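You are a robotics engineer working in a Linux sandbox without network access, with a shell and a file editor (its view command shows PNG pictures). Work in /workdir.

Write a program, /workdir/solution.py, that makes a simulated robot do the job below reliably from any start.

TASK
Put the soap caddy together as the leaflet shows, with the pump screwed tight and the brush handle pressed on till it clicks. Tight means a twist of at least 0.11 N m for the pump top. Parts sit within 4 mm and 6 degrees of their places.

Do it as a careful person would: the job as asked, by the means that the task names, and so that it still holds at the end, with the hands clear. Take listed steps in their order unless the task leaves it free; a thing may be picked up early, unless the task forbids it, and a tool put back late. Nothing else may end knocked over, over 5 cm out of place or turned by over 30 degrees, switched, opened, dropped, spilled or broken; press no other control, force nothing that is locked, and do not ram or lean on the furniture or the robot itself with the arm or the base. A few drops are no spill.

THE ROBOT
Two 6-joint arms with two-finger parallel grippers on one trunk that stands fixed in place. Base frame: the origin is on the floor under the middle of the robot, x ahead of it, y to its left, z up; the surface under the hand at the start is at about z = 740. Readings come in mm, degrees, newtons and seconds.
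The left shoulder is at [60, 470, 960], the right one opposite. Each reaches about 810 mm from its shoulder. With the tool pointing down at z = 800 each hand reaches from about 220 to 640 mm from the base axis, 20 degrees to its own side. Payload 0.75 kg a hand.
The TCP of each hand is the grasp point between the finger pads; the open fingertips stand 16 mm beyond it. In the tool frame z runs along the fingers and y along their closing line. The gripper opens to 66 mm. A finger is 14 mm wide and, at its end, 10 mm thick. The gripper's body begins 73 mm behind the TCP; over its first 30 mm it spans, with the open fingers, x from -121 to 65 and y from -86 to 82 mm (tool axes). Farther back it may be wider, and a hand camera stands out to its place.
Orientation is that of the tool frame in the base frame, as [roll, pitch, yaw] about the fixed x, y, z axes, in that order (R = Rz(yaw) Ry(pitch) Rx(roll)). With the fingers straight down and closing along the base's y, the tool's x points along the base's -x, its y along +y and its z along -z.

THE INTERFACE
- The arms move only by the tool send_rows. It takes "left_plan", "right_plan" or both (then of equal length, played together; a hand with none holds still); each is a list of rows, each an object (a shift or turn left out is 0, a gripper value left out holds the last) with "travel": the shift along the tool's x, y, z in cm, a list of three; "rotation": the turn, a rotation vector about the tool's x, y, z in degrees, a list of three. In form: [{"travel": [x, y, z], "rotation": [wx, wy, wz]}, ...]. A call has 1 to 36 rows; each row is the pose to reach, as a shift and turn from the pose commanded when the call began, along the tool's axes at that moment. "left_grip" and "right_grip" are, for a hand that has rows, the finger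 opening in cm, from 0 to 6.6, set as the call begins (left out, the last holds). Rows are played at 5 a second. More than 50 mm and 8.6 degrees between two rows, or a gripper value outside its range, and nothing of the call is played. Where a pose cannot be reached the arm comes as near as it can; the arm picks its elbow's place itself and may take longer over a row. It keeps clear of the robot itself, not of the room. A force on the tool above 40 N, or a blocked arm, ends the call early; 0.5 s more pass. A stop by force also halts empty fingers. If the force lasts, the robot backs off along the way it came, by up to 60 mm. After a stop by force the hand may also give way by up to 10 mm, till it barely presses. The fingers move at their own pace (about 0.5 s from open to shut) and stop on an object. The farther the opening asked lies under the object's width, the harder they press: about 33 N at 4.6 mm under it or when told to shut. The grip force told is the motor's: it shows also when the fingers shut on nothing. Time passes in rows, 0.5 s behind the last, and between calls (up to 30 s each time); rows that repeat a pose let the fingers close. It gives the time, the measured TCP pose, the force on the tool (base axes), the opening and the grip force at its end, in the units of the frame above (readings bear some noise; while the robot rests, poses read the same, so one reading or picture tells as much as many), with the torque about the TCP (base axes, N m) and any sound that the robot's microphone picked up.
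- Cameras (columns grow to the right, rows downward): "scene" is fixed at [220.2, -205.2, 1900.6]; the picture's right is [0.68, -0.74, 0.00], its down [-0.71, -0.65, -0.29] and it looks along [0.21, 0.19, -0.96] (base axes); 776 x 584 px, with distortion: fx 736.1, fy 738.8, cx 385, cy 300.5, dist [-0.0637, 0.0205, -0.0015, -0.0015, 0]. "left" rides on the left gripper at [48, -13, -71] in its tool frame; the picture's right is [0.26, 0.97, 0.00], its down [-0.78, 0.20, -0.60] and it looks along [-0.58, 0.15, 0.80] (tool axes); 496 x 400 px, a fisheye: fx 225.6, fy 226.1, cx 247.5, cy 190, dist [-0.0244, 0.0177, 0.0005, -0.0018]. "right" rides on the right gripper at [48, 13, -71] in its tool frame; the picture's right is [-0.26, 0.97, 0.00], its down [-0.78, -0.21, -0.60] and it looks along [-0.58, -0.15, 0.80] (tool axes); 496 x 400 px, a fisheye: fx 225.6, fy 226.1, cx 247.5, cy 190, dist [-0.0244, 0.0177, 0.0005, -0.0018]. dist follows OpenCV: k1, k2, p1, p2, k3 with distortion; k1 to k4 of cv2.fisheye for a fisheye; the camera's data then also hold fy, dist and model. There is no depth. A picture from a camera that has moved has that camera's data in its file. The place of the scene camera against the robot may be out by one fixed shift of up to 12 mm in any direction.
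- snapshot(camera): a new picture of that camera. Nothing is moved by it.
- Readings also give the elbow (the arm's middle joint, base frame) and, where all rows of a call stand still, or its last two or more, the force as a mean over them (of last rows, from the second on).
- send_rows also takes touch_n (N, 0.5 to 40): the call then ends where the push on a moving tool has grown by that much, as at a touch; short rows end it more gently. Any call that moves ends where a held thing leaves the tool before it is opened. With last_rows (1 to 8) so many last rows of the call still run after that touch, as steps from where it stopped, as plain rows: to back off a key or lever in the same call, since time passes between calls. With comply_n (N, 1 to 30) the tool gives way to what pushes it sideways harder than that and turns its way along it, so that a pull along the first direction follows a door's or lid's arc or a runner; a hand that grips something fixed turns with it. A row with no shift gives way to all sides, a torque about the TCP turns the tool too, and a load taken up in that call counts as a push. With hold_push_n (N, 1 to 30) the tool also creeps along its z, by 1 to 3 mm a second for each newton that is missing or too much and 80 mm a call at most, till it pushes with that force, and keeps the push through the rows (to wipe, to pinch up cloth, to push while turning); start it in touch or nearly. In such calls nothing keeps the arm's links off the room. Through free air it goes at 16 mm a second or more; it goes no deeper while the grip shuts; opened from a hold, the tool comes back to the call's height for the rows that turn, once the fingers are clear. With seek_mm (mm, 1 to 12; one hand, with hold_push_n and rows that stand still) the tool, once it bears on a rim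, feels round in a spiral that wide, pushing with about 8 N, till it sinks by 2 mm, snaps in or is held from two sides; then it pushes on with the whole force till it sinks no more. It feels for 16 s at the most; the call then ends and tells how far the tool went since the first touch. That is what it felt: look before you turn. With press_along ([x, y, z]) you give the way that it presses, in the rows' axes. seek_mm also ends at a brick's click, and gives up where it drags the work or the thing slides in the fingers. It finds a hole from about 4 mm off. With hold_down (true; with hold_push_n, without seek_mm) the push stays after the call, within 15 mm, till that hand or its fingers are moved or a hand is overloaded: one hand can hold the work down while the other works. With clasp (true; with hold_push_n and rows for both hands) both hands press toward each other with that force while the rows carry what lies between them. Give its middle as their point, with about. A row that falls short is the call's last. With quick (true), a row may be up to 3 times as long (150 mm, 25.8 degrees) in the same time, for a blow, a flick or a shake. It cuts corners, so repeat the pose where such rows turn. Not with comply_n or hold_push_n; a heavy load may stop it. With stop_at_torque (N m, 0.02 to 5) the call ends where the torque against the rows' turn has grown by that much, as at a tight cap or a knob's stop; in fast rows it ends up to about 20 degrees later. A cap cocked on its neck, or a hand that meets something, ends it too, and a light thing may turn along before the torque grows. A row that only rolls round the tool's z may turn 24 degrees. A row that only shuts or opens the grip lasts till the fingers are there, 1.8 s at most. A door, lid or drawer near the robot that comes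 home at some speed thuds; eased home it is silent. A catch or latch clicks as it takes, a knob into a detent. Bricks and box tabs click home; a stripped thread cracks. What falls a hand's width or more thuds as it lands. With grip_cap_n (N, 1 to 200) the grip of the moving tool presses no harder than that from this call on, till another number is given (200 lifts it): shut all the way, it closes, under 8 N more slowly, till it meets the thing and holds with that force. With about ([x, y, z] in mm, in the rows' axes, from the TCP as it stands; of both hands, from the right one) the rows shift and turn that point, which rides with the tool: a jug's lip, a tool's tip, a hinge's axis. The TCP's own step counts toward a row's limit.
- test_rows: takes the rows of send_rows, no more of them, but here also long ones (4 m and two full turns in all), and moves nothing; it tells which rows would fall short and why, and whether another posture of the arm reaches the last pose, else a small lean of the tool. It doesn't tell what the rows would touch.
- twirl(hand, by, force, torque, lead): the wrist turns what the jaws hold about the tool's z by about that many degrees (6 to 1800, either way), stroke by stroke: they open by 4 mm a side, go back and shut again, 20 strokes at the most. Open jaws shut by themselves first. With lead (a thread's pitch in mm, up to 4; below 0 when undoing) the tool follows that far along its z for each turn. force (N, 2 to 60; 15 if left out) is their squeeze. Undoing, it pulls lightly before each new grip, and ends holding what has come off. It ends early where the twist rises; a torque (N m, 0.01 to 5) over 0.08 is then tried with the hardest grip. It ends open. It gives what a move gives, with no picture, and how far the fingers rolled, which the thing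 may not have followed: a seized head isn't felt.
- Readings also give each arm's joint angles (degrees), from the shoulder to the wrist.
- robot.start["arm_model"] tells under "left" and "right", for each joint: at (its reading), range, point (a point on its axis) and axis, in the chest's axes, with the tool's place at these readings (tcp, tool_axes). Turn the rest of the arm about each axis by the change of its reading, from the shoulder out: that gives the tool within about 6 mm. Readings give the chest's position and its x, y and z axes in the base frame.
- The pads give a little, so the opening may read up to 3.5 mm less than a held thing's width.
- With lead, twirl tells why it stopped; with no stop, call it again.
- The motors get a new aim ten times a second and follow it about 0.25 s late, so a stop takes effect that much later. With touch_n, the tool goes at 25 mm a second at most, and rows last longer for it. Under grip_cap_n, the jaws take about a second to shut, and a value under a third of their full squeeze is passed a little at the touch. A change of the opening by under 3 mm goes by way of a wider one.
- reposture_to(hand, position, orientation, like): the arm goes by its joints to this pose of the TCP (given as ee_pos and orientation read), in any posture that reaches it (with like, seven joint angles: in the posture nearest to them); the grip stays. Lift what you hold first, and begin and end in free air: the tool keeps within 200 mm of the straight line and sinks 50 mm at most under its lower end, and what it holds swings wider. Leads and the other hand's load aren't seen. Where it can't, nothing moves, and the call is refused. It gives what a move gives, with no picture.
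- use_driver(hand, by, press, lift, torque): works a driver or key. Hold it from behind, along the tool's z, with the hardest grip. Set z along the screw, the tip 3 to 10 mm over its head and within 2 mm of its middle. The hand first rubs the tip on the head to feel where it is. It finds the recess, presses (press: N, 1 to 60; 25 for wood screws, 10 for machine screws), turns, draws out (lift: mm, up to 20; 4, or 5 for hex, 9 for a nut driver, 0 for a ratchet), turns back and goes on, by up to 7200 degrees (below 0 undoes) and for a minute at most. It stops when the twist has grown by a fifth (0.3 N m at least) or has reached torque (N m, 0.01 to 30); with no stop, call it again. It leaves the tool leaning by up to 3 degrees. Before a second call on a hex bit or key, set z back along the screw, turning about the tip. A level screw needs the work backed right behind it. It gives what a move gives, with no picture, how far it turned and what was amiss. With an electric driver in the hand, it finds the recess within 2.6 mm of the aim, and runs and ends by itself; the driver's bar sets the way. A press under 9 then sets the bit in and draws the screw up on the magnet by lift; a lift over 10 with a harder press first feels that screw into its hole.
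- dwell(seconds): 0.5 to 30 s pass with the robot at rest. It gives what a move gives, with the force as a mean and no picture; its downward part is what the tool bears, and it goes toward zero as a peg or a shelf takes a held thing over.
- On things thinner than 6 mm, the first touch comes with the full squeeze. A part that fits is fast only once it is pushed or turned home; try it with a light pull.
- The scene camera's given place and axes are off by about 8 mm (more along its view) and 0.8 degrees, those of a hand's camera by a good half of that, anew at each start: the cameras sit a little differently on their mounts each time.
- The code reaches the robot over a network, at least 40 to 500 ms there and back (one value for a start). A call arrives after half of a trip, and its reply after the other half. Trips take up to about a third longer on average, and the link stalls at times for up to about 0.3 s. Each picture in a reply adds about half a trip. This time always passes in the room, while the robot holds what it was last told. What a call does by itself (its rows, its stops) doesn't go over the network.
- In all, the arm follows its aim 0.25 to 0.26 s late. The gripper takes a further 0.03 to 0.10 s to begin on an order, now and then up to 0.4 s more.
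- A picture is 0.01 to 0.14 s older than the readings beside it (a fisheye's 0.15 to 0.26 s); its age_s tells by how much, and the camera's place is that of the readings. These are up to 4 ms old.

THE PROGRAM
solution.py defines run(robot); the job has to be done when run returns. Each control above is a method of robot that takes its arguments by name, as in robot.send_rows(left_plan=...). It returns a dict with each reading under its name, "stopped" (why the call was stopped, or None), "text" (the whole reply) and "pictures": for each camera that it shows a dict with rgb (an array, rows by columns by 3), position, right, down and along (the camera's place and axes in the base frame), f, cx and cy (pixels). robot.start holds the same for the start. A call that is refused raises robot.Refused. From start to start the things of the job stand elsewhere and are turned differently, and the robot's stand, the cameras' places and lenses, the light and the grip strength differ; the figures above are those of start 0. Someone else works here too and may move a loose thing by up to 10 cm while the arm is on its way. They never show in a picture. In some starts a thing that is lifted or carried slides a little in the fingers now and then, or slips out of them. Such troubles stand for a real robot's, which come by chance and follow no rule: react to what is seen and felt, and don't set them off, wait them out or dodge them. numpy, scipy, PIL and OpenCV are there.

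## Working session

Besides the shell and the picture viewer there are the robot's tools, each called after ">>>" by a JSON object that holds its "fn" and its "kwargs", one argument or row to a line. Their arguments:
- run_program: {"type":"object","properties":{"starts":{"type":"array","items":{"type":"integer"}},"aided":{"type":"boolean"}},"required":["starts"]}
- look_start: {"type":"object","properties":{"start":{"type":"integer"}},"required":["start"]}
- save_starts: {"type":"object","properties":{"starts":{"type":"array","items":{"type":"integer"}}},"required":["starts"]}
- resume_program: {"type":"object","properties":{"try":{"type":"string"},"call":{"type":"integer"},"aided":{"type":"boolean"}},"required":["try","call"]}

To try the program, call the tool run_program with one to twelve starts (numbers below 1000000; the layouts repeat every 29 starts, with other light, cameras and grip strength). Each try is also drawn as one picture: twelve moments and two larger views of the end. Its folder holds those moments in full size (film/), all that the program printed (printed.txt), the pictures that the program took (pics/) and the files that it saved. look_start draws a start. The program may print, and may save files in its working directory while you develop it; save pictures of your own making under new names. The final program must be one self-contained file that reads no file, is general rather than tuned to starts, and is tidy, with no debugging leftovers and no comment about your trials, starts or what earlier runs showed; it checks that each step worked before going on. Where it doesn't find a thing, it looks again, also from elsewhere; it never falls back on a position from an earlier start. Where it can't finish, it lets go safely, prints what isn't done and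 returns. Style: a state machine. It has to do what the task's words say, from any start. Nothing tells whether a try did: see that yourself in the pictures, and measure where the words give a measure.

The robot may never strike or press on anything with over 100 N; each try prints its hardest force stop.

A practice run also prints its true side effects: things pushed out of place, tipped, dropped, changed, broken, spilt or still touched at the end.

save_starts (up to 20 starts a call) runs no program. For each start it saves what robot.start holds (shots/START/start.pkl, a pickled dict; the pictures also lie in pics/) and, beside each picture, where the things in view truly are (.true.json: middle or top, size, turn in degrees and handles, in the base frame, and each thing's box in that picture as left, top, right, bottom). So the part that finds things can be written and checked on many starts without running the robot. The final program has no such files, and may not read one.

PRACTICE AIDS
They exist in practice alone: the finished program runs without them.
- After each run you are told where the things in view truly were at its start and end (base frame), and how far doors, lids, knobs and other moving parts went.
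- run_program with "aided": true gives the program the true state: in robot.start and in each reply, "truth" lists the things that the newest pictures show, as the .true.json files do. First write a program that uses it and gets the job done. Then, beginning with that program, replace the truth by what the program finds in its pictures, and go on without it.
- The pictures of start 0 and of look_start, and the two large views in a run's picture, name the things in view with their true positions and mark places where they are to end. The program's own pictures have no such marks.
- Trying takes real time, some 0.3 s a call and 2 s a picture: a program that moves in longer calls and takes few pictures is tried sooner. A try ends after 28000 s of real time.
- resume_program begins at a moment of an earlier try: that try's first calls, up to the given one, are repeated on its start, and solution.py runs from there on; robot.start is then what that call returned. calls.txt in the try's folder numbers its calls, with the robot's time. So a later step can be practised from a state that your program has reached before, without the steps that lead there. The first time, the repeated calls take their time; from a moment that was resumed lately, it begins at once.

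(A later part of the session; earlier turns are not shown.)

```bash
cd /workdir; cat src/e_*.py
```

```text
from d_view import *
# ---------------------------------------------------------------- the estimate of the world

MOUNT = {"left": pose((48.0, -12.7, -70.0), from_vector((-31.15, -23.96, 72.45))),
         "right": pose((48.0, 12.8, -70.5), from_vector((-25.68, -33.37, 100.82)))}
JOINT_ERROR = np.array([1.5, 1.0, 1.2, 3.0, 2.0, 3.0])
JOINT_PLAY = np.array([0.2, 0.2, 0.25, 0.35, 0.35, 0.35])
PICTURE_ERROR = np.diag([0.08, 0.08, 0.08, 0.05, 0.05, 0.05]) ** 2
GOOD_FIT, FAIR_FIT = 0.66, 0.58  # shares of a part's edges that the picture bears out

# How each part lies on the table: its poses at yaw 0, the yaws worth trying, and the doubt in its height and lean.
FLAT = (0.2, 0.2)
ANY_YAW, HALF_TURN = range(0, 360, 10), range(0, 180, 10)
RESTS = {"leaflet": ([I4], range(-105, -74, 3), (4.0, 1.5)), "dish": ([I4], ANY_YAW, FLAT), "frame": ([I4], HALF_TURN, FLAT),
         "grid": ([I4], HALF_TURN, FLAT), "stand": ([I4], ANY_YAW, FLAT),
         "bottle": ([I4], [0], FLAT), "handle": ([I4], [0], FLAT), "head": ([I4], [0], FLAT),
         "rail": ([pose((0, 0, 4.0), rot_x(-87.9))], ANY_YAW, (0.7, 0.7)),
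         "pump": ([pose((0, 0, 26.0), rot_y(98) @ rot_z(a)) for a in (-13, 193)], ANY_YAW, (5.0, 12.0))}
PARTITIONS = ("partition 1", "partition 2")
RESTS.update(dict.fromkeys(PARTITIONS, ([pose((0, 0, 2.5), rot_y(90))], HALF_TURN, FLAT)))
REVERSIBLE = ("grid", "frame", *PARTITIONS)
PLACED = (*REVERSIBLE, "bottle", "pump", "head", "handle", "rail")


def resting(name, rest, xy, yaw):
    """The pose of a part that lies on the table in this way with its middle over xy."""
    M = pose((0, 0, TABLE), rot_z(yaw)) @ rest
    return shifted(M, [*(xy - apply(M, SHAPES[name].middle)[:2]), 0])


def upright(name, M):
    """The same pose, but the right way up if the part is alike at both ends."""
    middle = SHAPES[name].middle
    return M @ pose(middle, rot_x(180)) @ pose(-middle) if M[2, 2] < 0 and name in REVERSIBLE else M


def unlike(name, A, B):
    """How far the surface of a part at one pose strays from that at another."""
    return SHAPES[name].distances(apply(inv(B) @ A, SHAPES[name].skin[:, :3])).max()


def distinct(name, poses, count):
    """The first so many of a part's poses that differ from each other."""
    found = []
    for M in poses:
        if len(found) < count and all(unlike(name, M, N) > 6 for N in found):
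            found.append(M)
    return found


def spun(M, point, angles):
    """Pose M turned about the vertical through a point, by each of the angles."""
    return [pose(point, rot_z(a)) @ shifted(M, -point) for a in angles]


def camera_pose(cam):
    return pose(cam["position"], Rotation.from_matrix(np.column_stack([cam[k] for k in ("right", "down", "along")])).as_matrix())


class World:
    """A Kalman filter over the errors of both arms, of the cameras' mounts and of the parts' poses.

    Each part's pose is kept against its holder: the table (None), a hand or another part.
    """

    def __init__(self, scene):
        keys = ["scene"] + [(hand, k) for hand in HANDS for k in ("joints", "play", "mount")] + list(SHAPES)
        self.block = {key: np.arange(6 * i, 6 * i + 6) for i, key in enumerate(keys)}
        self.x, self.P = np.zeros(6 * len(keys)), np.zeros((6 * len(keys), 6 * len(keys)))
        self.scene = camera_pose(scene)
        self.forget("scene", [8, 8, 12, 0.7, 0.7, 0.7])
        for hand in HANDS:
            self.forget((hand, "joints"), JOINT_ERROR)
            self.forget((hand, "play"), JOINT_PLAY)
            self.forget((hand, "mount"), [3.8, 3.0, 4.5, 0.3, 0.25, 0.3])
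        self.base, self.holder, self.q, self.opening, self.lost = {}, {}, {}, {}, []
        self.gain = {camera: np.ones(3) for camera in ("scene", *HANDS)}
        self.random = np.random.default_rng(0)

    # -- bookkeeping

    def forget(self, key, sigma):
        k = self.block[key]
        self.x[k], self.P[k], self.P[:, k] = 0, 0, 0
        self.P[k, k] = np.square(sigma)

    def loosen(self, key, sigma):
        self.P[self.block[key], self.block[key]] += np.square(sigma)

    def put(self, name, M, holder, sigma):
        """Sets a part's pose (given in the base frame); sigma is its doubt along and about the holder's axes."""
        self.base[name], self.holder[name] = M if holder is None else inv(self.where(holder)) @ M, holder
        self.forget(name, sigma)
        self.lost = [n for n in self.lost if n != name]

    def lose(self, name):
        """Enters a part as lost near where it was last."""
        self.put(name, self.where(name), None, [5] * 6)
        self.lost.append(name)

    def expect(self, name, M, sigma):
        """Takes in that a part lies at a pose in its holder's frame, within sigma."""
        k, middle, now = self.block[name], SHAPES[name].middle, inv(self.where(self.holder[name])) @ self.where(name)
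        gain = self.P[:, k] @ np.linalg.inv(self.P[np.ix_(k, k)] + np.diag(sigma) ** 2)
        self.x = self.x + gain @ np.r_[apply(M, middle) - apply(now, middle), to_vector(M[:3, :3] @ now[:3, :3].T)]
        self.P = self.P - gain @ self.P[k]

    def saved(self):
        return [v.copy() for v in (self.x, self.P, self.base, self.holder, self.lost)]

    def restore(self, saved):
        self.x, self.P, self.base, self.holder, self.lost = (v.copy() for v in saved)

    def swap(self, a, b):
        """Exchanges the names of two like parts."""
        order = np.arange(len(self.x))
        order[self.block[a]], order[self.block[b]] = self.block[b], self.block[a]
        self.x, self.P = self.x[order], self.P[np.ix_(order, order)]
        for table in (self.base, self.holder):
            table[a], table[b] = table[b], table[a]

    def read(self, hand, q, opening):
        """Takes an arm's readings; the play in its joints is known the less the farther they have moved."""
        if hand in self.q:
            moved = np.abs(q - self.q[hand])
            keep = np.exp(-(moved + 0.2 * moved.max()) / 40)
            k = self.block[hand, "play"]
            self.x[k] *= keep
            self.P[k] *= keep[:, None]
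            self.P[:, k] *= keep
            self.loosen((hand, "play"), JOINT_PLAY * np.sqrt(1 - keep**2))
        self.q[hand], self.opening[hand] = q, opening

    def joint_error(self, hand, x=None):
        x = self.x if x is None else x
        return x[self.block[hand, "joints"]] + x[self.block[hand, "play"]]

    def joints(self, hand, x=None):
        """An arm's true joint angles."""
        return self.q[hand] + self.joint_error(hand, x)

    def where(self, name, x=None):
        """The pose of a part or of a hand's tool."""
        x = self.x if x is None else x
        if name in HANDS:
            return forward(name, self.joints(name, x))
        d, M, middle = x[self.block[name]], self.base[name], SHAPES[name].middle
        R = from_vector(d[3:]) @ M[:3, :3]
        M = pose(apply(M, middle) + d[:3] - R @ middle, R)
        return M if self.holder[name] is None else self.where(self.holder[name], x) @ M

    def mount(self, hand, x=None):
        d = (self.x if x is None else x)[self.block[hand, "mount"]]
        return pose(MOUNT[hand][:3, 3] + d[:3], from_vector(d[3:]) @ MOUNT[hand][:3, :3])

    def eye(self, camera, x=None):
        if camera == "scene":
            return self.scene @ nudge((self.x if x is None else x)[self.block["scene"]])
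        return self.where(camera, x) @ self.mount(camera, x)

    def shape(self, name):
        return finger_shape(round(4 * self.opening[name]) / 4) if name in HANDS else SHAPES[name]

    def riders(self, name):
        """All parts that move with this part or hand."""
        direct = [n for n in self.base if self.holder[n] == name]
        return direct + [n for d in direct for n in self.riders(d)]

    def held(self, hand):
        return next(iter(self.riders(hand)), None)

    def root(self, name):
        """The hand, or the part on the table, that carries a part."""
        return self.root(self.holder[name]) if self.holder.get(name) else name

    def known(self):
        """The parts that aren't lost."""
        gone = self.lost + [n for name in self.lost for n in self.riders(name)]
        return [n for n in self.base if n not in gone]

    def parts(self, without=(), x=None):
        """Shape and pose of the parts."""
        return [(SHAPES[n], self.where(n, x)) for n in self.known() if n not in without]

    def arm(self, hand, x=None):
        return arm_things(hand, self.joints(hand, x), self.opening[hand])

    def scenery(self, camera, without=(), x=None):
        """All that can get into a camera's view."""
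        return self.parts(without, x) + self.arms_in_view(camera, x)

    def arms_in_view(self, camera, x=None):
        return [thing for hand in HANDS for thing in self.arm(hand, x)[:1 if hand == camera else 4]]

    def causes(self, name):
        """The blocks of the state that a pose depends on."""
        if name is None:
            return []
        if name in HANDS:
            return [(name, "joints"), (name, "play")]
        return [name] + (self.causes(self.holder[name]) if name != "scene" else [])

    def linearised(self, function, keys, x):
        """A pose that depends on the state, and its rates of change in its own axes."""
        M, H = function(x), np.zeros((6, len(x)))
        back = inv(M)
        for i in np.concatenate([self.block[k] for k in set(keys)]):
            y = x.copy()
            y[i] += 1e-3
            D = (back @ function(y) - I4) / 1e-3
            H[:, i] = np.r_[D[:3, 3], np.degrees([D[2, 1], D[0, 2], D[1, 0]])]
        return M, H

    def seen_from(self, camera, name, x):
        """The pose of a thing's middle in a camera's frame, linearised."""
        keys = self.causes(name) + self.causes(camera) + ([(camera, "mount")] if camera in HANDS else [])
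        middle = pose(self.shape(name).middle)
        return self.linearised(lambda y: inv(self.eye(camera, y)) @ self.where(name, y) @ middle, keys, x)

    def doubt(self, name, point, other):
        """The covariance of a point of one thing, and of its turn, against another thing, in the first one's axes."""
        keys = self.causes(name) + self.causes(other)
        H = self.linearised(lambda y: inv(self.where(other, y)) @ self.where(name, y) @ pose(point), keys, self.x)[1]
        return H @ self.P @ H.T

    # -- looking

    def view(self, camera, cam):
        view = View(camera, cam, self.eye(camera), self.arms_in_view(camera), self.gain[camera])
        self.gain[camera] = view.gain
        return view

    def edges(self, view, name, x, reach):
        back = inv(self.eye(view.camera, x))
        things = [(shape, back @ M) for shape, M in self.scenery(view.camera, x=x)]
        return Edges(view, self.shape(name), back @ self.where(name, x), things, reach)

    def fit(self, view, name, guess=None):
        """Fits a thing's edges in a picture, from the estimate or from a guess at its pose.

        Gives the share of its edges that were met, their length in pixels, and the state and covariance that follow.
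        """
        x = self.x
        M, H = self.seen_from(view.camera, name, x)
        cloud = H @ self.P @ H.T + PICTURE_ERROR
        if guess is not None:
            aim = inv(self.eye(view.camera)) @ guess @ pose(self.shape(name).middle)
            share = np.linalg.inv(cloud + np.diag([2.0, 2, 2, 3, 3, 3]) ** 2)
            x, cloud = x + self.P @ H.T @ share @ between(M, aim), cloud - cloud @ share @ cloud
        for turn in range(3):
            M, H = self.seen_from(view.camera, name, x)
            spread, mean = H @ self.P @ H.T + PICTURE_ERROR, H @ (self.x - x)
            moves, blurs, reach = np.zeros((1, 6)), (1.0, 0.7, 0.5, 0.4), 4
            if turn == 0:
                rates = self.edges(view, name, x, 1).rates
                if len(rates) < 8:
                    return 0.0, 0.0, self.x, self.P
                wide = np.sqrt(np.percentile(np.einsum("ni,ij,nj->n", rates, cloud, rates), 80))
                reach = np.clip(3 * wide, 4, 30)
            edges = self.edges(view, name, x, reach)
            if edges.count < 8:
                return 0.0, 0.0, self.x, self.P
            if turn == 0 and wide > 0.6:
                blur = np.clip(wide / 3, 0.8, 3.5)
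                moves = self.random.multivariate_normal(np.zeros(6), 1.3 * cloud, int(np.clip(150 * wide, 100, 1200)), method="eigh")
                moves = np.r_[moves[np.argsort(-edges.worth(moves, blur))[:15]], np.zeros((1, 6))]
                blurs = np.geomspace(blur, 0.5, 7)
            trust = 1 / 12 if turn == 0 else 1 / (12 + edges.length.sum() / 20)
            moves, information = edges.settle(moves, mean, spread, blurs, trust)
            strain = np.einsum("ki,ij,kj->k", moves - mean, np.linalg.inv(spread), moves - mean)
            k = np.argmax(edges.worth(moves, 0.5) - strain / 2)
            x = self.x + self.P @ H.T @ np.linalg.solve(spread, moves[k] - mean)
        information = information[k]
        link = self.P @ H.T
        P = self.P - link @ np.linalg.solve(np.eye(6) + information @ spread, information) @ link.T
        self.last = (edges, moves[k], strain[k])  # DEV
        return edges.share(moves[k]), edges.length.sum(), x, (P + P.T) / 2

    def find_fingers(self, view):
        """Learns how a hand's camera sits from the dark outline of the fingers. Gives whether they fitted."""
        hand, k = view.camera, self.block[view.camera, "mount"]
        points, along, _ = self.shape(hand).samples(np.zeros(3))
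        back = inv(self.mount(hand))
        uv = project(view.cam, apply(back, points))
        normal = unit(project(view.cam, apply(back, points + 0.01 * along)) - uv)[:, ::-1] * [-1, 1]
        normal *= np.sign(points[:, 1:2])
        shifts = np.stack(np.meshgrid(*(np.arange(-n, n + 1.0) for n in (14, 11, 16))), -1).reshape(-1, 3)
        light = cv2.GaussianBlur(np.log(view.rgb.max(2) + 15) - view.like[..., ROBOT], (0, 0), 1)
        uv = project(view.cam, apply(back, points[::2] - shifts[:, None]))
        contrast = np.tanh(sampled(light, uv + 2 * normal[::2]) - sampled(light, uv - 2 * normal[::2])).mean(1)
        before = self.saved()
        self.x[k[:3]] += shifts[contrast.argmax()]
        self.P[k[:3], k[:3]] = 1.2**2
        share, _, self.x, self.P = self.fit(view, hand)
        if share < 0.8:
            self.restore(before)
        return share >= 0.8

    def refine(self, view, name):
        """Fits a thing where it is expected, and takes the fit over if it is good. Gives whether it was."""
        rates = self.edges(view, name, self.x, 1).rates
        if len(rates) < 8:
            return False
        H = self.seen_from(view.camera, name, self.x)[1]
        guess, on_table = None, self.holder[name] is None
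        if on_table and np.percentile(np.einsum("ni,ij,nj->n", rates, H @ self.P @ H.T, rates), 80) > 7**2:
            middle = apply(self.where(name), SHAPES[name].middle)
            score, guess = self.search(view, name, spun(self.where(name), middle, (-6, -3, 0, 3, 6)), 60)[0]
            if score < 0.25:
                return False
        if on_table:
            height, lean = RESTS[name][2]
            self.loosen(name, [0.3, 0.3, height / 20, lean / 10, lean / 10, 0.2])
        share, length, x, P = self.fit(view, name, guess)
        self.note = f"{name} {share:.2f}/{self.last[2]:.0f}" if length else ""  # DEV
        if share < GOOD_FIT or length < 40:
            return False
        self.x, self.P = x, P
        return True

    def shows(self, view, name):
        """Whether enough of a part should be in a picture to tell if it is there."""
        return self.edges(view, name, self.x, 1).telling.sum() > (60 if view.camera == "scene" else 130)

    def look(self, view, first=()):
        """Refines all parts that show well in a picture, the largest first. Gives the names of those that fitted."""
        size = {n: self.edges(view, n, self.x, 1).length.sum() for n in self.known() if n != "leaflet"}
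        order = sorted((n for n in size if size[n] > 150 or n in first), key=lambda n: (n not in first, -size[n]))
        self.notes = []  # DEV
        seen = []
        for name in order:
            self.note = name + " -"  # DEV
            if self.refine(view, name):
                seen.append(name)
            self.notes.append(self.note)  # DEV
        return seen

    # -- searching

    def search(self, view, name, poses, radius, cell=2.0):
        """The poses, each moved over the table to where the colours of the part and its riders suit best."""
        group = [name] + self.riders(name)
        shapes = [(SHAPES[n], inv(self.where(name)) @ self.where(n)) for n in group]
        return view.search(self.eye(view.camera), shapes, self.scenery(view.camera, group), poses, radius, cell)

    def find(self, view, name, spots, radius, least=FAIR_FIT):
        """Searches for a part that rests on the table near one of the spots, and keeps it if it is found."""
        rests, yaws, (height, lean) = RESTS[name]
        before, new = self.saved(), name not in self.base
        sigma = [25, 25, height, lean, lean, 10]
        self.put(name, I4, None, sigma)
        for partition, slot in zip(PARTITIONS, STAND_SLOTS if new and name == "stand" else ()):
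            self.put(partition, slot, name, [0.5, 1, 0.2, 0.5, 1.5, 1])
        rough = [self.search(view, name, [resting(name, r, xy, a) for a in yaws], radius, 3.0)[0] for xy in spots for r in rests]
        rough = [M for score, M in sorted(rough, key=lambda f: -f[0])[:4] if score > 0.15]
        trials = []
        for M, flip in itertools.product(rough, (0, 180) if name in ("dish", "stand") else (0,)):
            middle = apply(M, SHAPES[name].middle)
            score, M = self.search(view, name, spun(M, middle, flip + np.arange(-9, 10, 3) if len(yaws) > 1 else [0]), 14)[0]
            if score > 0.2 and not any(norm(between(M, t[2])) < 5 for t in trials):
                self.put(name, M, None, sigma)
                share, length, x, P = self.fit(view, name, M)
                trials.append((score + share * (length > 30), share, M, x, P))
        self.trials = sorted([t[:2] for t in trials])[::-1]  # DEV
        best = max(trials, key=lambda t: t[0], default=None)
        if best is None or best[0] < 1.08 or best[1] < least:
            self.restore(before)
            return False
        self.base[name], self.x, self.P = best[2:]
        self.loosen(name, [2, 2, height / 2, lean / 1.5, lean / 1.5, 2])
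        return True

    def slid(self, views, name):
        """The likeliest poses of a part that has slid between the fingers."""
        pads = self.where(self.holder[name]) @ pose(8 * UP)
        held, shifts, others = inv(pads) @ self.where(name), range(-36, 37, 6), self.parts([name] + self.riders(name))
        poses = [pads @ pose((x, 0, z), rot_y(a)) @ held for x in shifts for z in shifts for a in range(-40, 41, 10) if x * x + z * z < 1400]
        scores = sum(view.cover(SHAPES[name], poses, others) for view in views)
        return distinct(name, [poses[k] for k in np.argsort(-scores)[:60]], 6)

    def hunt(self, views, name, low, high, cell):
        """The likeliest poses of a lost part, in any attitude, within a box: where the pictures agree on its colours."""
        skin, others = SHAPES[name].skin, self.parts([name] + self.riders(name))
        materials, kind = np.unique(skin[:, 3].astype(int), return_inverse=True)
        grid = np.stack(np.meshgrid(*(np.arange(a, b, cell) for a, b in zip(low, high)), indexing="ij"), -1)
        votes, seen = zip(*(view.evidence(grid.reshape(-1, 3), materials, others) for view in views))
        field = ((sum(votes) - 0.2) / (sum(seen)[:, None] + 0.5)).astype(np.float32).reshape(*grid.shape[:3], -1)
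        field = np.pad(field, [(1, 1)] * 3 + [(0, 0)], constant_values=-1)
        soft = gaussian_filter(np.maximum(field, 0), [4 / cell] * 3 + [0], mode="constant") + 0.1 * field

        def score(field, middles, turns):
            cells = (middles[:, None] + (skin[:, :3] - SHAPES[name].middle) @ turns.transpose(0, 2, 1) - low) / cell + 1.5
            return field[(*np.moveaxis(np.clip(cells.astype(int), 0, np.array(field.shape[:3]) - 1), -1, 0), kind)].mean(1)

        count, random = 3000, self.random
        level = np.array([1, 1, 1] if name in PLACED else [0, 0, 1])
        weight = np.maximum(soft[1:-1, 1:-1, 1:-1].max(3).ravel(), 0).astype(float) ** 2 + 1e-12
        angles = random.uniform(0, 360, (count, 3))
        angles[::2, :2] = np.round(angles[::2, :2] / 90) * 90
        turns = Rotation.from_euler("xyz", angles * level, degrees=True).as_matrix()
        on_skin = skin[random.integers(len(skin), size=count), :3] - SHAPES[name].middle
        middles = grid.reshape(-1, 3)[random.choice(len(weight), count, p=weight / weight.sum())] - np.einsum("nij,nj->ni", turns, on_skin)
        for step, size in enumerate(np.geomspace(14, 1.0, 9)):
            stage = soft if step < 6 else field
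            scores = score(stage, middles, turns)
            keep = np.argsort(-scores)[:max(60, count >> step)]
            middles, turns, scores = middles[keep], turns[keep], scores[keep]
            for _ in range(5 + 5 * step):
                shift, turn = random.normal(0, size, (2, len(keep), 3)) * random.uniform(0, 1, (2, len(keep), 1))
                turned = Rotation.from_rotvec(turn * level * 1.3 / SHAPES[name].radius).as_matrix() @ turns
                tried = score(stage, middles + shift, turned)
                better = tried > scores
                middles[better], turns[better], scores[better] = (middles + shift)[better], turned[better], tried[better]
        return distinct(name, [upright(name, pose(middles[k], turns[k]) @ pose(-SHAPES[name].middle)) for k in np.argsort(-scores)], 5)

    def adopt(self, views, name, poses, holder, sigma, least):
        """Fits a part in the pictures from each of the poses, and keeps the best if that share of its edges is met."""
        before = self.saved()
        best = least, before
        self.trials = []  # DEV
        for M in poses:
            self.restore(before)
            self.put(name, M, holder, sigma)
            for view in views:
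                share, _, x, P = self.fit(view, name)
                if share > 0.45:
                    self.x, self.P = x, P
            shares, lengths = np.array([self.fit(view, name)[:2] for view in views]).T
            share = shares @ lengths**0.5 / (np.sum(lengths**0.5) + 0.5)
            self.trials.append(round(share, 2))  # DEV
            if share > best[0]:
                best = share, self.saved()
        self.restore(best[1])
        print("   adopt", name, self.trials, between(poses[0], self.where(name)))  # DEV
        return best[1] is not before

    def search_around(self, views, name, M):
        """Searches for a part in any attitude around a pose. Gives whether it was found."""
        middle, reach = apply(M, SHAPES[name].middle)[:2], SHAPES[name].radius + 70
        poses = self.hunt(views, name, np.r_[middle - reach, TABLE], np.r_[middle + reach, TABLE + 175], 4)
        return self.adopt(views, name, [M] + poses, None, [4, 4, 4, 6, 6, 6], 0.68)

    def regain(self, views, name):
        """Searches around for a part that doesn't fit where it was. Gives whether it was found."""
        M, holder, root = self.where(name), self.holder[name], self.root(name)
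        if holder in HANDS:
            sigma = [3, 1, 3, 2.5, 5, 2.5]
            return self.adopt(views, name, [M], holder, sigma, 0.8) or self.adopt(views, name, [M] + self.slid(views, name), holder, sigma, FAIR_FIT)
        if holder is None and any(self.find(view, name, [apply(M, SHAPES[name].middle)[:2]], 130, 0.75) for view in views):
            return True
        if holder and root in self.known() and not any(self.refine(view, root) for view in views) and self.regain(views, root):
            M = self.where(name)
        return self.adopt(views, name, [M], holder, [3] * 6, 0.75) or len(views) > 1 and self.search_around(views, name, M) \
            or self.adopt(views, name, [M], holder, [3] * 6, FAIR_FIT)
```

```bash
cd /workdir; cat src/f_*.py
```

```text
from e_world import *
# ---------------------------------------------------------------- grips and places

FINGERTIP = np.array([0.0, 0.0, 16.5])
WIDE = 66.0
X, Y = I3[0], I3[1]


class Grip(NamedTuple):
    tool: np.ndarray  # the tool's pose in the part's frame
    width: float
    opening: float  # with which the fingers come and go
    cost: float


def pinches(point, closing, toward, width, depth, leans, cost=0.0, berth=12.0):
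    """Grips on a point, depth behind the fingertips: from the given direction, leaning about the closing line."""
    grips = []
    for lean in leans:
        z = from_vector(closing * lean) @ toward
        R = np.column_stack([np.cross(closing, z), closing, z])
        grips.append(Grip(pose(point - R @ (FINGERTIP - depth * UP), R), width, min(WIDE, width + berth), cost))
    return grips


def round_grips(height, width, depth, leans, cost=0.0, berth=12.0):
    """Grips from all sides on something that is round about the part's z."""
    return [g for a in range(0, 360, 15) for g in pinches(height * UP, rot_z(a) @ Y, -UP, width, depth, leans, cost, berth)]


def spread(limit, step):
    return np.arange(-limit, limit + 1, step)


def plate_grips(point, closing, toward, width, cost):
    """Grips across a plate, with the fingertips level with its back, on which the point lies."""
    return [g for u in SIDES for lean in spread(48, 8)
            for g in pinches(point - toward * (1.2 + 0.06 * abs(lean)), u * closing, toward, width, 0, [lean], cost)]


STEEP, SIDEWAYS = spread(60, 10), [u * a for u in SIDES for a in range(75, 181, 15)]
GRIPS = {
    "grid": [g for x in (0, -8, 8, -14, 14, -35, 35, -60, 60, -85, 85) for g in plate_grips(x * X, Y, -UP, 57.8, abs(x) / 30)]
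            + [g for u, v, x in itertools.product(SIDES, SIDES, (-60, -20, 20, 60))
               for g in pinches(np.array([x, 18 * v, 4]), u * UP, -v * Y, 8, 6, spread(45, 15), 1 + abs(x) / 30)],
    "frame": [g for u in SIDES for x in (0, -25, 25, -55, 55, -80, 80) for skew, z, depth in ((0, 42, 12), (-9, 50, 6), (9, 50, 6))
              for g in pinches(np.array([x, 0, z]), u * rot_x(skew) @ Y, rot_x(skew) @ -UP, 57.8, depth, spread(56, 8),
                               (x / 40) ** 2 + abs(skew) / 4)]
             + [g for u, v, x in itertools.product(SIDES, SIDES, (0, -40, 40, -75, 75))
                for g in pinches(np.array([x, 27 * v, 30]), u * UP, -v * Y, 60, 12, spread(45, 15), 1 + (x / 50) ** 2)],
    "partition 1": [g for u in SIDES for y in (0, -14, 14) for z, cost in ((52, 0), (62, 0.7), (70, 2))
                    for g in pinches(np.array([0, y, z]), u * X, -UP, 5, 8, spread(70, 10), cost + abs(y) / 20, 14)]
                   + [g for u, v, z in itertools.product(SIDES, SIDES, (15, 37, 59))
                      for g in pinches(np.array([0, 17 * v, z]), u * X, -v * Y, 5, 8, spread(45, 15), 1, 14)]
                   + [g for v in SIDES for z in (10, 22, 37, 52, 66) for g in plate_grips(np.array([2.5 * v, 0, z]), Y, v * X, 51, 1 + abs(z - 37) / 30)],
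    "bottle": round_grips(73, 48.6, 8, STEEP) + round_grips(103, 21.6, 6, STEEP, 1.0, 16) + round_grips(40, 48.6, 10, SIDEWAYS, 0.5),
    "head": round_grips(36.5, 9.2, 5, spread(25, 5), 0.0, 10) + round_grips(25.5, 47.7, 6, [*spread(60, 15), *SIDEWAYS], 1.0),
    "handle": round_grips(42, 39.6, 12, STEEP) + round_grips(43, 39.6, 7, [*STEEP, *SIDEWAYS], 0.7) + round_grips(9, 27, 7, SIDEWAYS, 1.0),
    "pump": round_grips(66, 29.5, 10, spread(140, 10)),
    "rail": [g for x in (0, -22, 22, -44, 44) for a in range(0, 360, 10) for skew in (0, -20, 20, -35, 35)
             for g in pinches(np.array([x, 0, RAIL_BAR]), rot_x(a) @ Y, rot_x(a) @ -UP, 18, 7, [skew], abs(x) / 40 + abs(skew) / 30)],
}
GRIPS["partition 2"] = GRIPS["partition 1"]


class Place(NamedTuple):
    holder: object  # the part that takes it, or None for a pose in the base frame
    seat: np.ndarray  # its pose there
    gates: tuple = ()  # the heights over the seat at which it meets its guides
    turns: tuple = (0,)  # the turns about its own z that make no difference
    play: float = 0.0  # how far it can shift in its guides
    push: float = 5.0  # the newtons that take it home

    @property
    def entry(self):
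        return max(self.gates, default=0)

    def turned(self, angle):
        return self._replace(seat=self.seat @ pose(R=rot_z(angle)))


ROUND, TWO_WAYS = tuple(range(0, 360, 15)), (0, 180)
PLACES = {"grid": Place("dish", pose((0, CELL_Y, DISH_FLOOR)), (17,), TWO_WAYS, 1.3),
          "frame": Place("dish", pose((0, CELL_Y, DISH_FLOOR + 8)), (9,), TWO_WAYS, 1.3),
          "partition 1": Place("frame", pose((-SLOT_X, 0, 0)), (60,), TWO_WAYS, 0.8),
          "partition 2": Place("frame", pose((SLOT_X, 0, 0)), (60,), TWO_WAYS, 0.8),
          "bottle": Place("frame", pose((-CELL_X, 0, 0)), (74,), ROUND, 2.6),
          "pump": Place("bottle", pose((0, 0, 47.5)), (62.5, 5.5), ROUND, 0.8),
          "head": Place("frame", pose((CELL_X, 0, 0)), (60,), ROUND, 3.0),
          "handle": Place("head", pose((0, 0, 30.1)), (12,), ROUND, 0.3, 25),
          "rail": Place("dish", pose((0, SOCKET_Y, DISH_FLOOR)), (26,), TWO_WAYS, 0.8, 12)}


# ---------------------------------------------------------------- planning

def block(low, high, berth):
    s = Shape(berth)
    s.box(GROUND, low, high, 0)
    s.points = s.done().corners
    return s, I4


FURNITURE = [block((150, -900, 600), (1200, 900, TABLE), 0), block((-300, -700, 600), (178, 700, 835), 10)]
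SIDE_BENCH = block((150, 0, TABLE), (1200, 600, TABLE + 90), 0)[0]
PARK = {hand: inverse(hand, pose((300, SHOULDER[hand][1], 980), DOWN)) for hand in HANDS}
STANDOFF, RISE, HOVER = 55.0, 35.0, 14.0


def other(hand):
    return HANDS[hand == "left"]


def clearance(moving, fixed, limit):
    """The least gap between two lists of things, less their berths, and limit at the most."""
    centres = np.array([apply(M, shape.middle) for shape, M in fixed])
    sizes = np.array([shape.radius + shape.berth for shape, _ in fixed])
    for shape, M in moving:
        for i in np.flatnonzero(norm(centres - apply(M, shape.middle)) < sizes + shape.radius + shape.berth + limit):
            thing, D = fixed[i][0], inv(fixed[i][1]) @ M
            berth = shape.berth + thing.berth
            if (np.abs(apply(D, shape.middle) - thing.middle) < thing.high - thing.middle + shape.radius + berth + limit).all():
                limit = thing.gap(apply(D, shape.points), limit + berth) - berth
                limit = shape.gap(apply(inv(D), thing.points), limit + berth) - berth
    return limit


def strain(q):
    """How ill a posture suits fine work: stretched out, near a joint's end or with a straight wrist. Infinite if it is none."""
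    if q is None or (q < JOINT_MIN).any() or (q > JOINT_MAX).any():
        return np.inf
    ends = np.maximum(0, 1 - np.minimum(q - JOINT_MIN, JOINT_MAX - q) / [10, 10, 25, 10, 10, 15])
    return 3 * ends @ ends + 4 * max(0, 1 - abs(q[4]) / 25) ** 2 + (q[3] / 90) ** 2 + 0.3 * (q[5] / 160) ** 2


def sunk(name, grip):
    """How far a part reaches in between the fingers, near enough to be touched by them."""
    x, y, z = (apply(inv(grip.tool), SHAPES[name].points) - FINGERTIP).T
    return -z[(np.abs(x) < 9 - 0.3 * z) & (np.abs(y) > grip.width / 2 - 8) & (np.abs(y) < grip.opening / 2 + 12)].min(initial=-5)


def backed(M, distance):
    return M @ pose(-distance * UP)


class Planner:
    """Chooses ways and viewpoints that the arms reach and that keep clear of everything."""

    def __init__(self, world):
        self.world = world
        self.area = np.array([[250.0, -330], [600, 330]])

    def loose(self, without=()):
        """The parts that no hand holds."""
        return self.world.parts([*without, *(n for hand in HANDS for n in self.world.riders(hand))])

    def obstacles(self, without=()):
        """Those parts, the furniture, the benches to both sides, and all room where an unseen leaflet might stand."""
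        benches = [(SIDE_BENCH, pose((0, y, 0))) for y in (max(self.area[1, 1], 330) + 60, min(self.area[0, 1], -330) - 660)]
        wall = [(SHAPES["leaflet"], pose((self.area[1, 0] + 15, y, TABLE), rot_z(-90))) for y in (-210, 210)]
        return self.loose(without) + FURNITURE + benches + ([] if "leaflet" in self.world.base else wall)

    def load(self, hand):
        """The parts in a hand, with their poses in the tool's frame."""
        back = inv(self.world.where(hand))
        return [(SHAPES[n], back @ self.world.where(n)) for n in self.world.riders(hand)]

    def moving(self, hand, q, opening=None):
        things = arm_things(hand, q, self.world.opening[hand] if opening is None else opening)
        return things[:3] + [(shape, things[0][1] @ M) for shape, M in self.load(hand)]

    def goal(self, place):
        """The pose of a place; if its holder isn't in its own place yet, the pose that it will have."""
        holder = place.holder
        if holder in PLACES and self.world.holder[holder] != PLACES[holder].holder:
            return self.goal(PLACES[holder]) @ place.seat
        return (I4 if holder is None else self.world.where(holder)) @ place.seat

    def miss(self, name):
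        """How a part lies against its place, turned as near as may be: shift and turn."""
        place = PLACES[name]
        D = inv(self.goal(place)) @ self.world.where(name)
        yaw = heading(D[:3, 0])
        return between(I4, D @ pose(R=rot_z(-yaw if place.turns == ROUND else wrapped(yaw, 180) - yaw)))

    def seated(self, name):
        miss = self.miss(name)
        return norm(miss[:2]) < PLACES[name].play + 3 and -12 < miss[2] < 4 and norm(miss[3:]) < 5

    def settle(self, name):
        """Enters a seated part as resting in its place."""
        world, place, miss = self.world, PLACES[name], self.miss(name)
        M = world.where(name) if place.turns == ROUND else self.goal(place) @ nudge(miss)
        world.put(name, M, place.holder, [1, 1, 1, 1, 1, 3 if place.turns == ROUND else 0.6])
        seat = place.seat @ pose(R=rot_z(heading((inv(self.goal(place)) @ M)[:3, 0]) * (place.turns == ROUND)))
        lean = 0.3 if name in ("grid", "frame", "bottle", "head") else 2
        world.expect(name, seat, [place.play + 0.5, place.play + 0.5, 20 if name == "pump" else 0.3, lean, lean, 20])

    def rise(self, name):
        """How far a part has to go straight up to be clear of the others."""
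        M, others = self.world.where(name), self.loose([name] + self.world.riders(name))
        return next((h for h in np.arange(RISE, 120, 10) if clearance([(SHAPES[name], shifted(M, h * UP))], others, 6) >= 6), RISE)

    # -- ways

    def raised(self, hand, q, height):
        """A posture with the tool that much higher, drawn in if it has to be."""
        M = shifted(forward(hand, q), height * UP)
        inward = unit((SHOULDER[hand] - backed(M, HAND)[:3, 3]) * [1, 1, 0])
        for pull in range(0, 200, 10):
            lifted = inverse(hand, shifted(M, pull * inward), q)
            if lifted is not None and lifted[2] > min(q[2], 30) and (lifted[3:] > JOINT_MIN[3:]).all() and (lifted[3:] < JOINT_MAX[3:]).all():
                return lifted
        return q

    def route(self, hand, end, opening=None):
        """Postures that lead an arm to the posture end, well clear of things; None if there are none."""
        start = self.world.joints(hand)
        fixed = self.obstacles() + self.moving(other(hand), self.world.joints(other(hand))) + self.world.arm(other(hand))[3:]
        load, opening = self.load(hand), self.world.opening[hand] if opening is None else opening

        def gap(q, limit):
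            things = arm_things(hand, q, opening)
            return clearance(things[:3] + [(shape, things[0][1] @ M) for shape, M in load], fixed, limit)

        def length(a, b):
            return np.abs(b - a) @ [9, 9, 7, 3, 4, 2.5]

        ends = [(start, gap(start, 20)), (end, gap(end, 20))]
        if ends[1][1] < 0:
            return None

        @functools.lru_cache(maxsize=None)
        def free(a, b, margin):
            a, b, done = np.array(a), np.array(b), 0.0
            while done < length(a, b):
                q = a + (b - a) * done / length(a, b)
                need = min(margin, *(g - 1.5 + 0.05 * length(q, e) for e, g in ends))
                room = gap(q, need + 45) - need
                if room < 0:
                    return False
                done += max(room, 10)
            return True

        heights = (70, 120, 180) if self.world.lost else (0, 30, 70, 120, 180)
        outs, ins = ([self.raised(hand, q, h) for h in heights] for q in (start, end))
        ways = [[start, a, b, end] for a in outs for b in ins]
        ways += [[start, a, c, b, end] for a in outs for b in ins for c in (self.raised(hand, (a + b) / 2, 90), PARK[hand])]
        ways.sort(key=lambda way: sum(length(a, b) + 40 * (length(a, b) > 1) for a, b in zip(way, way[1:])))
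        for margin, way in itertools.product((20, 8), ways):
            if all(free(tuple(a), tuple(b), margin) for a, b in zip(way, way[1:])):
                return [b for a, b in zip(way, way[1:]) if length(a, b) > 1] or [end]
        return None

    # -- viewpoints

    def viewpoint(self, hand, subjects, point, keep_off=(), shun=()):
        """The posture from which a hand's camera tells most about how the subjects (shapes with poses) lie at a point.

        keep_off are things to come, which it leaves room for and looks past; shun are postures not to take again.
        """
        world = self.world
        fixed = self.obstacles()
        sight = unit(np.array([-0.36, 0, 0.93]))
        options = []
        for azimuth, slope, distance, roll in itertools.product(range(0, 360, 30), (20, 35, 55), (160, 210, 270, 340), range(0, 360, 90)):
            R = rot_z(azimuth) @ rot_y(90 + slope) @ rot_z(roll) @ aligning(sight, UP)
            M = pose(point - R @ (distance * sight + world.mount(hand)[:3, 3]), R)
            q = inverse(hand, M)
            if strain(q) < 4 and all(np.abs(q - s).max() > 25 for s in shun):
                options.append((q, M))
        hiding = self.loose() + list(keep_off[:3]) + list(subjects)
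        scored = []
        for q, M in options:
            eye = M @ world.mount(hand)
            doubt = sum(np.linalg.inv(self.information(eye, hiding + [(finger_shape(WIDE), M)], *s, point)) for s in subjects)
            weights = np.array([1, 1, 0.5, 1, 1, 1])
            scored.append((np.log(np.diag(doubt) @ weights) + 0.15 * strain(q) + 0.002 * np.abs(q - world.joints(hand)).max(), q))
        for _, q in sorted(scored, key=lambda s: s[0]):
            things = arm_things(hand, q, WIDE)[:3]
            if clearance(things, fixed, 15) >= 15 and clearance(things, keep_off, 10) >= 10:
                return q
        return None

    @staticmethod
    def information(eye, things, shape, M, point):
        """What the edges of a shape that are in sight tell about its shift at a point and its turn."""
        points, stretches, _ = shape.samples(apply(inv(M), eye[:3, 3]))
        step = len(points) // 60 + 1
        points, stretches = apply(M, points[::step]), stretches[::step] @ M[:3, :3].T * step
        far, rays = norm(points - eye[:3, 3]), unit(points - eye[:3, 3])
        local = rays @ eye[:3, :3]
        seen = (local[:, 2] > 0.55) & (np.abs(local[:, 1]) < 0.7) & (cast_all(things, eye[:3, 3], rays)[0] > far - 1.5)
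        across = np.cross(stretches, rays)[seen]
        rates = np.c_[unit(across), np.radians(np.cross(points[seen] - point, unit(across)))]
        return (rates.T * norm(across) * (150 / far[seen]) ** 3) @ rates / 10 + np.eye(6) / 4


class Leg(NamedTuple):
    """A move of a part in one grip. With a grip of no width the part is dragged."""

    cost: float
    hand: str
    grip: Grip
    place: Place
    then: object = None  # the leg of the other hand, which takes the part over in the air


class Moves:
    """Finds the cheapest way to bring a part to its place: in one grip, from hand to hand, or by a spot on the table."""

    def __init__(self, planner, name, failed):
        """failed are legs that led to trouble; grips like theirs cost more."""
        world = planner.world
        self.planner, self.world, self.name, self.shape, self.failed = planner, world, name, SHAPES[name], failed
        self.others, self.obstacles = (things([name] + world.riders(name)) for things in (planner.loose, planner.obstacles))
        self.source, self.memo = Place(None, world.where(name), (planner.rise(name) - HOVER,)), {}
        self.ends = [Place(None, planner.goal(PLACES[name].turned(a)), PLACES[name].gates, (a,)) for a in PLACES[name].turns]
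        self.holder = world.holder[name] if world.holder[name] in HANDS else None
        self.all = self.legs(GRIPS[name])
        self.first = self.all
        if self.holder:
            width = world.opening[self.holder]
            grip = Grip(inv(self.source.seat) @ world.where(self.holder), width, min(WIDE, width + 12), 0)
            self.first = [Leg(0, self.holder, grip, self.source)]

    def legs(self, grips):
        return [Leg(g.cost + self.shyness(hand, g), hand, g, self.source) for hand in HANDS for g in grips]

    def shyness(self, hand, grip):
        return 1.5 * sum(leg.hand == hand and np.abs((leg.grip.tool - grip.tool) * [50, 50, 50, 1]).max() < 15 for leg in self.failed)

    # -- costs

    def remembered(self, function, leg, place):
        if place is self.source and self.holder:
            return 0.0
        M, lift = place.seat @ leg.grip.tool, max(RISE, place.entry + HOVER)
        key = function.__name__, leg.hand, lift, leg.grip.width, (np.round(M[:3] * [50, 50, 50, 1]) + 0.0).tobytes()
        if key not in self.memo:
            self.memo[key] = function(leg, M, lift, place)
        return self.memo[key]

    def reach(self, leg, place):
        """The cost of the postures that grip the part at a place, come and go there, and rise from there."""
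        def reach(leg, M, lift, _):
            cost = 0.5 * (1 + M[2, 2]) + strain(inverse(leg.hand, M)) if M[2, 2] < 0.2 else np.inf
            if cost < np.inf and strain(inverse(leg.hand, backed(M, STANDOFF))) < np.inf:
                return cost + 0.3 * strain(inverse(leg.hand, shifted(M, (lift + 6) * UP)))
            return np.inf

        return self.remembered(reach, leg, place)

    def room(self, leg, place):
        """The cost of how near those postures come to things."""
        def room(leg, M, lift, place):
            least, grip = 10, leg.grip
            for N, lifted in ((M, False), (backed(M, 15), False), (backed(M, STANDOFF), False),
                              (shifted(M, lift / 2 * UP), True), (shifted(M, lift * UP), True)):
                q = inverse(leg.hand, N)
                if q is None:
                    return np.inf
                things = arm_things(leg.hand, q, grip.width if lifted else grip.opening)[:3]
                things[0] = things[0][0], shifted(N, 3 * UP)  # the fingertips may touch what the part stands on
                least = clearance(things, self.obstacles, least)
                if not lifted and not (leg.hand == self.holder and leg.grip is self.first[0].grip):
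                    least = clearance([(finger_shape(grip.opening), N), things[1]], [(self.shape, place.seat)], least - 2) + 2
                if least < 1:
                    return np.inf
            return 4 / least - 0.4

        return self.remembered(room, leg, place)

    def ranked(self, legs, *also):
        """The legs that can be done, the cheapest first, with the costs at their places and at those other places."""
        heap = [(leg.cost + sum(self.reach(leg, p) for p in (*also, leg.place)), i, False) for i, leg in enumerate(legs)]
        heapq.heapify(heap)
        while heap and heap[0][0] < np.inf:
            cost, i, whole = heapq.heappop(heap)
            if whole:
                yield legs[i]._replace(cost=cost)
                continue
            for place in (*also, legs[i].place):
                cost += self.room(legs[i], place) if cost < np.inf else 0
            heapq.heappush(heap, (cost, i, True))

    def cheapest(self, legs, count):
        """For each hand the cheapest so many of the legs that differ in their grips."""
        found = {}
        for hand in HANDS:
            goal = len(found) + count
            for leg in self.ranked([leg for leg in legs if leg.hand == hand]):
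                found.setdefault((hand, id(leg.grip)), leg)
                if len(found) == goal:
                    break
        return list(found.values())

    def to_ends(self, legs):
        return [leg._replace(place=end) for leg in legs for end in self.ends]

    def true_end(self, leg):
        return leg._replace(place=PLACES[self.name].turned(*leg.place.turns))

    # -- ways

    def direct(self):
        legs = [leg for leg in self.first if self.reach(leg, self.source) < np.inf]
        if self.holder:
            legs = [leg._replace(cost=2 * self.shyness(leg.hand, leg.grip)) for leg in legs]
        leg = next(self.ranked(self.to_ends(legs), self.source), None)
        return leg and self.true_end(leg)

    def handover(self):
        """The first leg of a way from hand to hand, at the cost of both."""
        takes = self.cheapest(self.first, 120)
        gives = self.cheapest(self.to_ends([leg for leg in self.all if leg.grip.tool[2, 2] < 0.2 and leg.hand != self.holder]), 120)
        if not takes or not gives:
            return None
        A, B = (np.array([leg.grip.tool for leg in legs]) for legs in (takes, gives))
        apart = (A[:, :3, 2] @ B[:, :3, 2].T < 0.45) & (norm((A @ [0, 0, 8, 1])[:, None] - B @ [0, 0, 8, 1]) > 17)
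        pairs = sorted((takes[i].cost + gives[j].cost, i, j) for i, j in zip(*np.nonzero(apart)) if takes[i].hand != gives[j].hand)
        fitting = []
        for cost, i, j in pairs[:1500]:
            a, b = ([(shape, backed(leg.grip.tool, d)) for d in (0, 25) for shape in (finger_shape(leg.grip.opening), BODY[leg.hand])]
                    for leg in (takes[i], gives[j]))
            gap = clearance(a[:2], b[:2], 15)
            gap = min(clearance(a[:2], b[2:], gap), clearance(a[2:], b[:2], gap)) if gap > 5 else gap
            if gap > 5:
                fitting.append((cost + 15 / gap - 1, takes[i], gives[j]))
            if len(fitting) == 25:
                break
        meetings = [(cost + extra + self.reach(a, spot) + self.reach(b, spot), a, b, spot)
                    for cost, a, b in sorted(fitting, key=lambda f: f[0])[:10] for extra, spot in self.meeting_spots(a, b)]
        best = None
        for cost, a, b, spot in sorted(meetings, key=lambda m: m[0])[:300]:
            if cost < (best.cost if best else np.inf) and clearance([(self.shape, spot.seat)], self.obstacles, 25) >= 25:
                cost += 3 * (self.room(a, spot) + self.room(b, spot))
                if cost < (best.cost if best else np.inf):
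                    best = Leg(cost, a.hand, a.grip, spot, self.true_end(b))
        return best

    def meeting_spots(self, a, b):
        """Places low over the table where two grips come from their arms' own sides, each with the cost of its height."""
        left, right = (leg.grip.tool[:3, 2] for leg in sorted((a, b), key=lambda leg: leg.hand))
        across, ahead = unit(right - left), unit(right + left + 1e-3)
        ahead = unit(ahead - across * (ahead @ across))
        random, low, high = self.world.random, *self.planner.area
        for _ in range(100):
            R = from_vector(random.normal(0, 18, 3)) @ rot_y(random.uniform(110, 190)) @ np.array([np.cross(across, ahead), across, ahead])
            middle = random.uniform((low[0] + 70, -120, TABLE + 50), (low[0] + 260, 120, TABLE + 220))
            yield (middle[2] - TABLE - 50) / 120, Place(None, pose(middle - R @ self.shape.middle, R))

    def by_table(self, takes, rest, seats):
        """The cheapest of the takes with a seat on the table as its end, at the cost of both legs."""
        gives = self.cheapest(self.to_ends(self.from_above(self.all, rest)), 25)
        ways = []
        for seat in itertools.islice(seats, 300 if takes and gives else 0):
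            spot = Place(None, seat)
            ways.append((sum(min(leg.cost + self.reach(leg, spot) for leg in legs) for legs in (takes, gives)), spot))
        best = None
        for cost, spot in sorted(ways, key=lambda w: w[0])[:25]:
            if cost < (best.cost if best else np.inf):
                first, second = (next(self.ranked([leg._replace(place=spot) for leg in legs]), None) for legs in (takes, gives))
                if first and second and (not best or first.cost + second.cost < best.cost):
                    best = first._replace(cost=first.cost + second.cost)
        return best

    @staticmethod
    def from_above(legs, rest):
        """The legs whose grips suit a part that lies on the table in that way."""
        return [leg for leg in legs if (rest @ leg.grip.tool)[2, 2] < -0.4
                and apply(rest @ leg.grip.tool, finger_shape(leg.grip.opening).corners)[:, 2].min() > -2]

    def within(self, seat, gap):
        corners = apply(seat, self.shape.corners)[:, :2]
        return (corners > self.planner.area[0]).all() and (corners < self.planner.area[1]).all() \
            and clearance([(self.shape, seat)], self.others, gap) >= gap

    def free_seats(self, rest):
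        random = self.world.random
        seats = (resting(self.name, rest, random.uniform(*self.planner.area), random.uniform(0, 360)) for _ in range(4000))
        return (seat for seat in seats if self.within(seat, 25))

    def detour(self):
        """A leg that sets the part down on a free spot."""
        rest = max(RESTS[self.name][0], key=lambda r: r[2, :3] @ self.source.seat[2, :3])
        return self.by_table(self.cheapest(self.from_above(self.first, rest), 25), rest, self.free_seats(rest))

    def aside(self):
        """A leg that just sets the held part down: as it rests best or, failing that, as it hangs."""
        hanging = pose(R=self.source.seat[:3, :3])
        for rest in (*RESTS[self.name][0], shifted(hanging, -apply(hanging, self.shape.corners)[:, 2].min() * UP)):
            legs = [leg._replace(place=Place(None, seat)) for leg in self.from_above(self.first, rest)
                    for seat in itertools.islice(self.free_seats(rest), 100)]
            for leg in self.ranked(legs):
                return leg
        return None

    def drag(self):
        """A leg that slides a flat part over the table, with the fingertips on top of it."""
        M, random = self.source.seat, self.world.random
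        corners, middle = apply(M, self.shape.corners), apply(M, self.shape.middle)
        if self.holder or corners[:, 2].max() > TABLE + 11:
            return None
        top = corners[np.argsort(corners[:, 2])[-4:]]
        points = [top.mean(0) + f * (corner - top.mean(0)) for corner in top for f in (0.2, 0.5, 0.7)]
        grips = [g._replace(tool=inv(M) @ g.tool) for point, a, lean in itertools.product(points, range(0, 360, 20), (-60, -45, -30, 30, 45, 60))
                 for g in pinches(point + 7.3 * abs(np.sin(np.radians(lean))) * UP, rot_z(a) @ Y, -UP, 0, 0, [lean], 0, 4)]

        def seats():
            for shift, turn in zip(random.uniform(-120, 120, (1500, 2)), random.uniform(-50, 50, 1500)):
                way = [shifted(*spun(M, middle, [f * turn]), [*(f * shift), 0]) for f in (1, 0.7, 0.4, 0.15)]
                if all(self.within(N, gap) for N, gap in zip(way, (15, 10, 6, 2))):
                    yield way[0]

        return self.by_table(self.cheapest(self.legs(grips), 25), shifted(M, -np.r_[M[:2, 3], TABLE]), seats())

    def best(self, toll):
        """The first leg of the cheapest way, or None; a second leg costs toll more."""
        best = self.direct()
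        for way, extra in ((self.detour, toll), (self.handover, toll), (self.drag, toll + 4)):
            if not best or best.cost > extra + 1.5:
                leg = way()
                if leg and (not best or leg.cost + extra < best.cost):
                    best = leg._replace(cost=leg.cost + extra)
        return best
```

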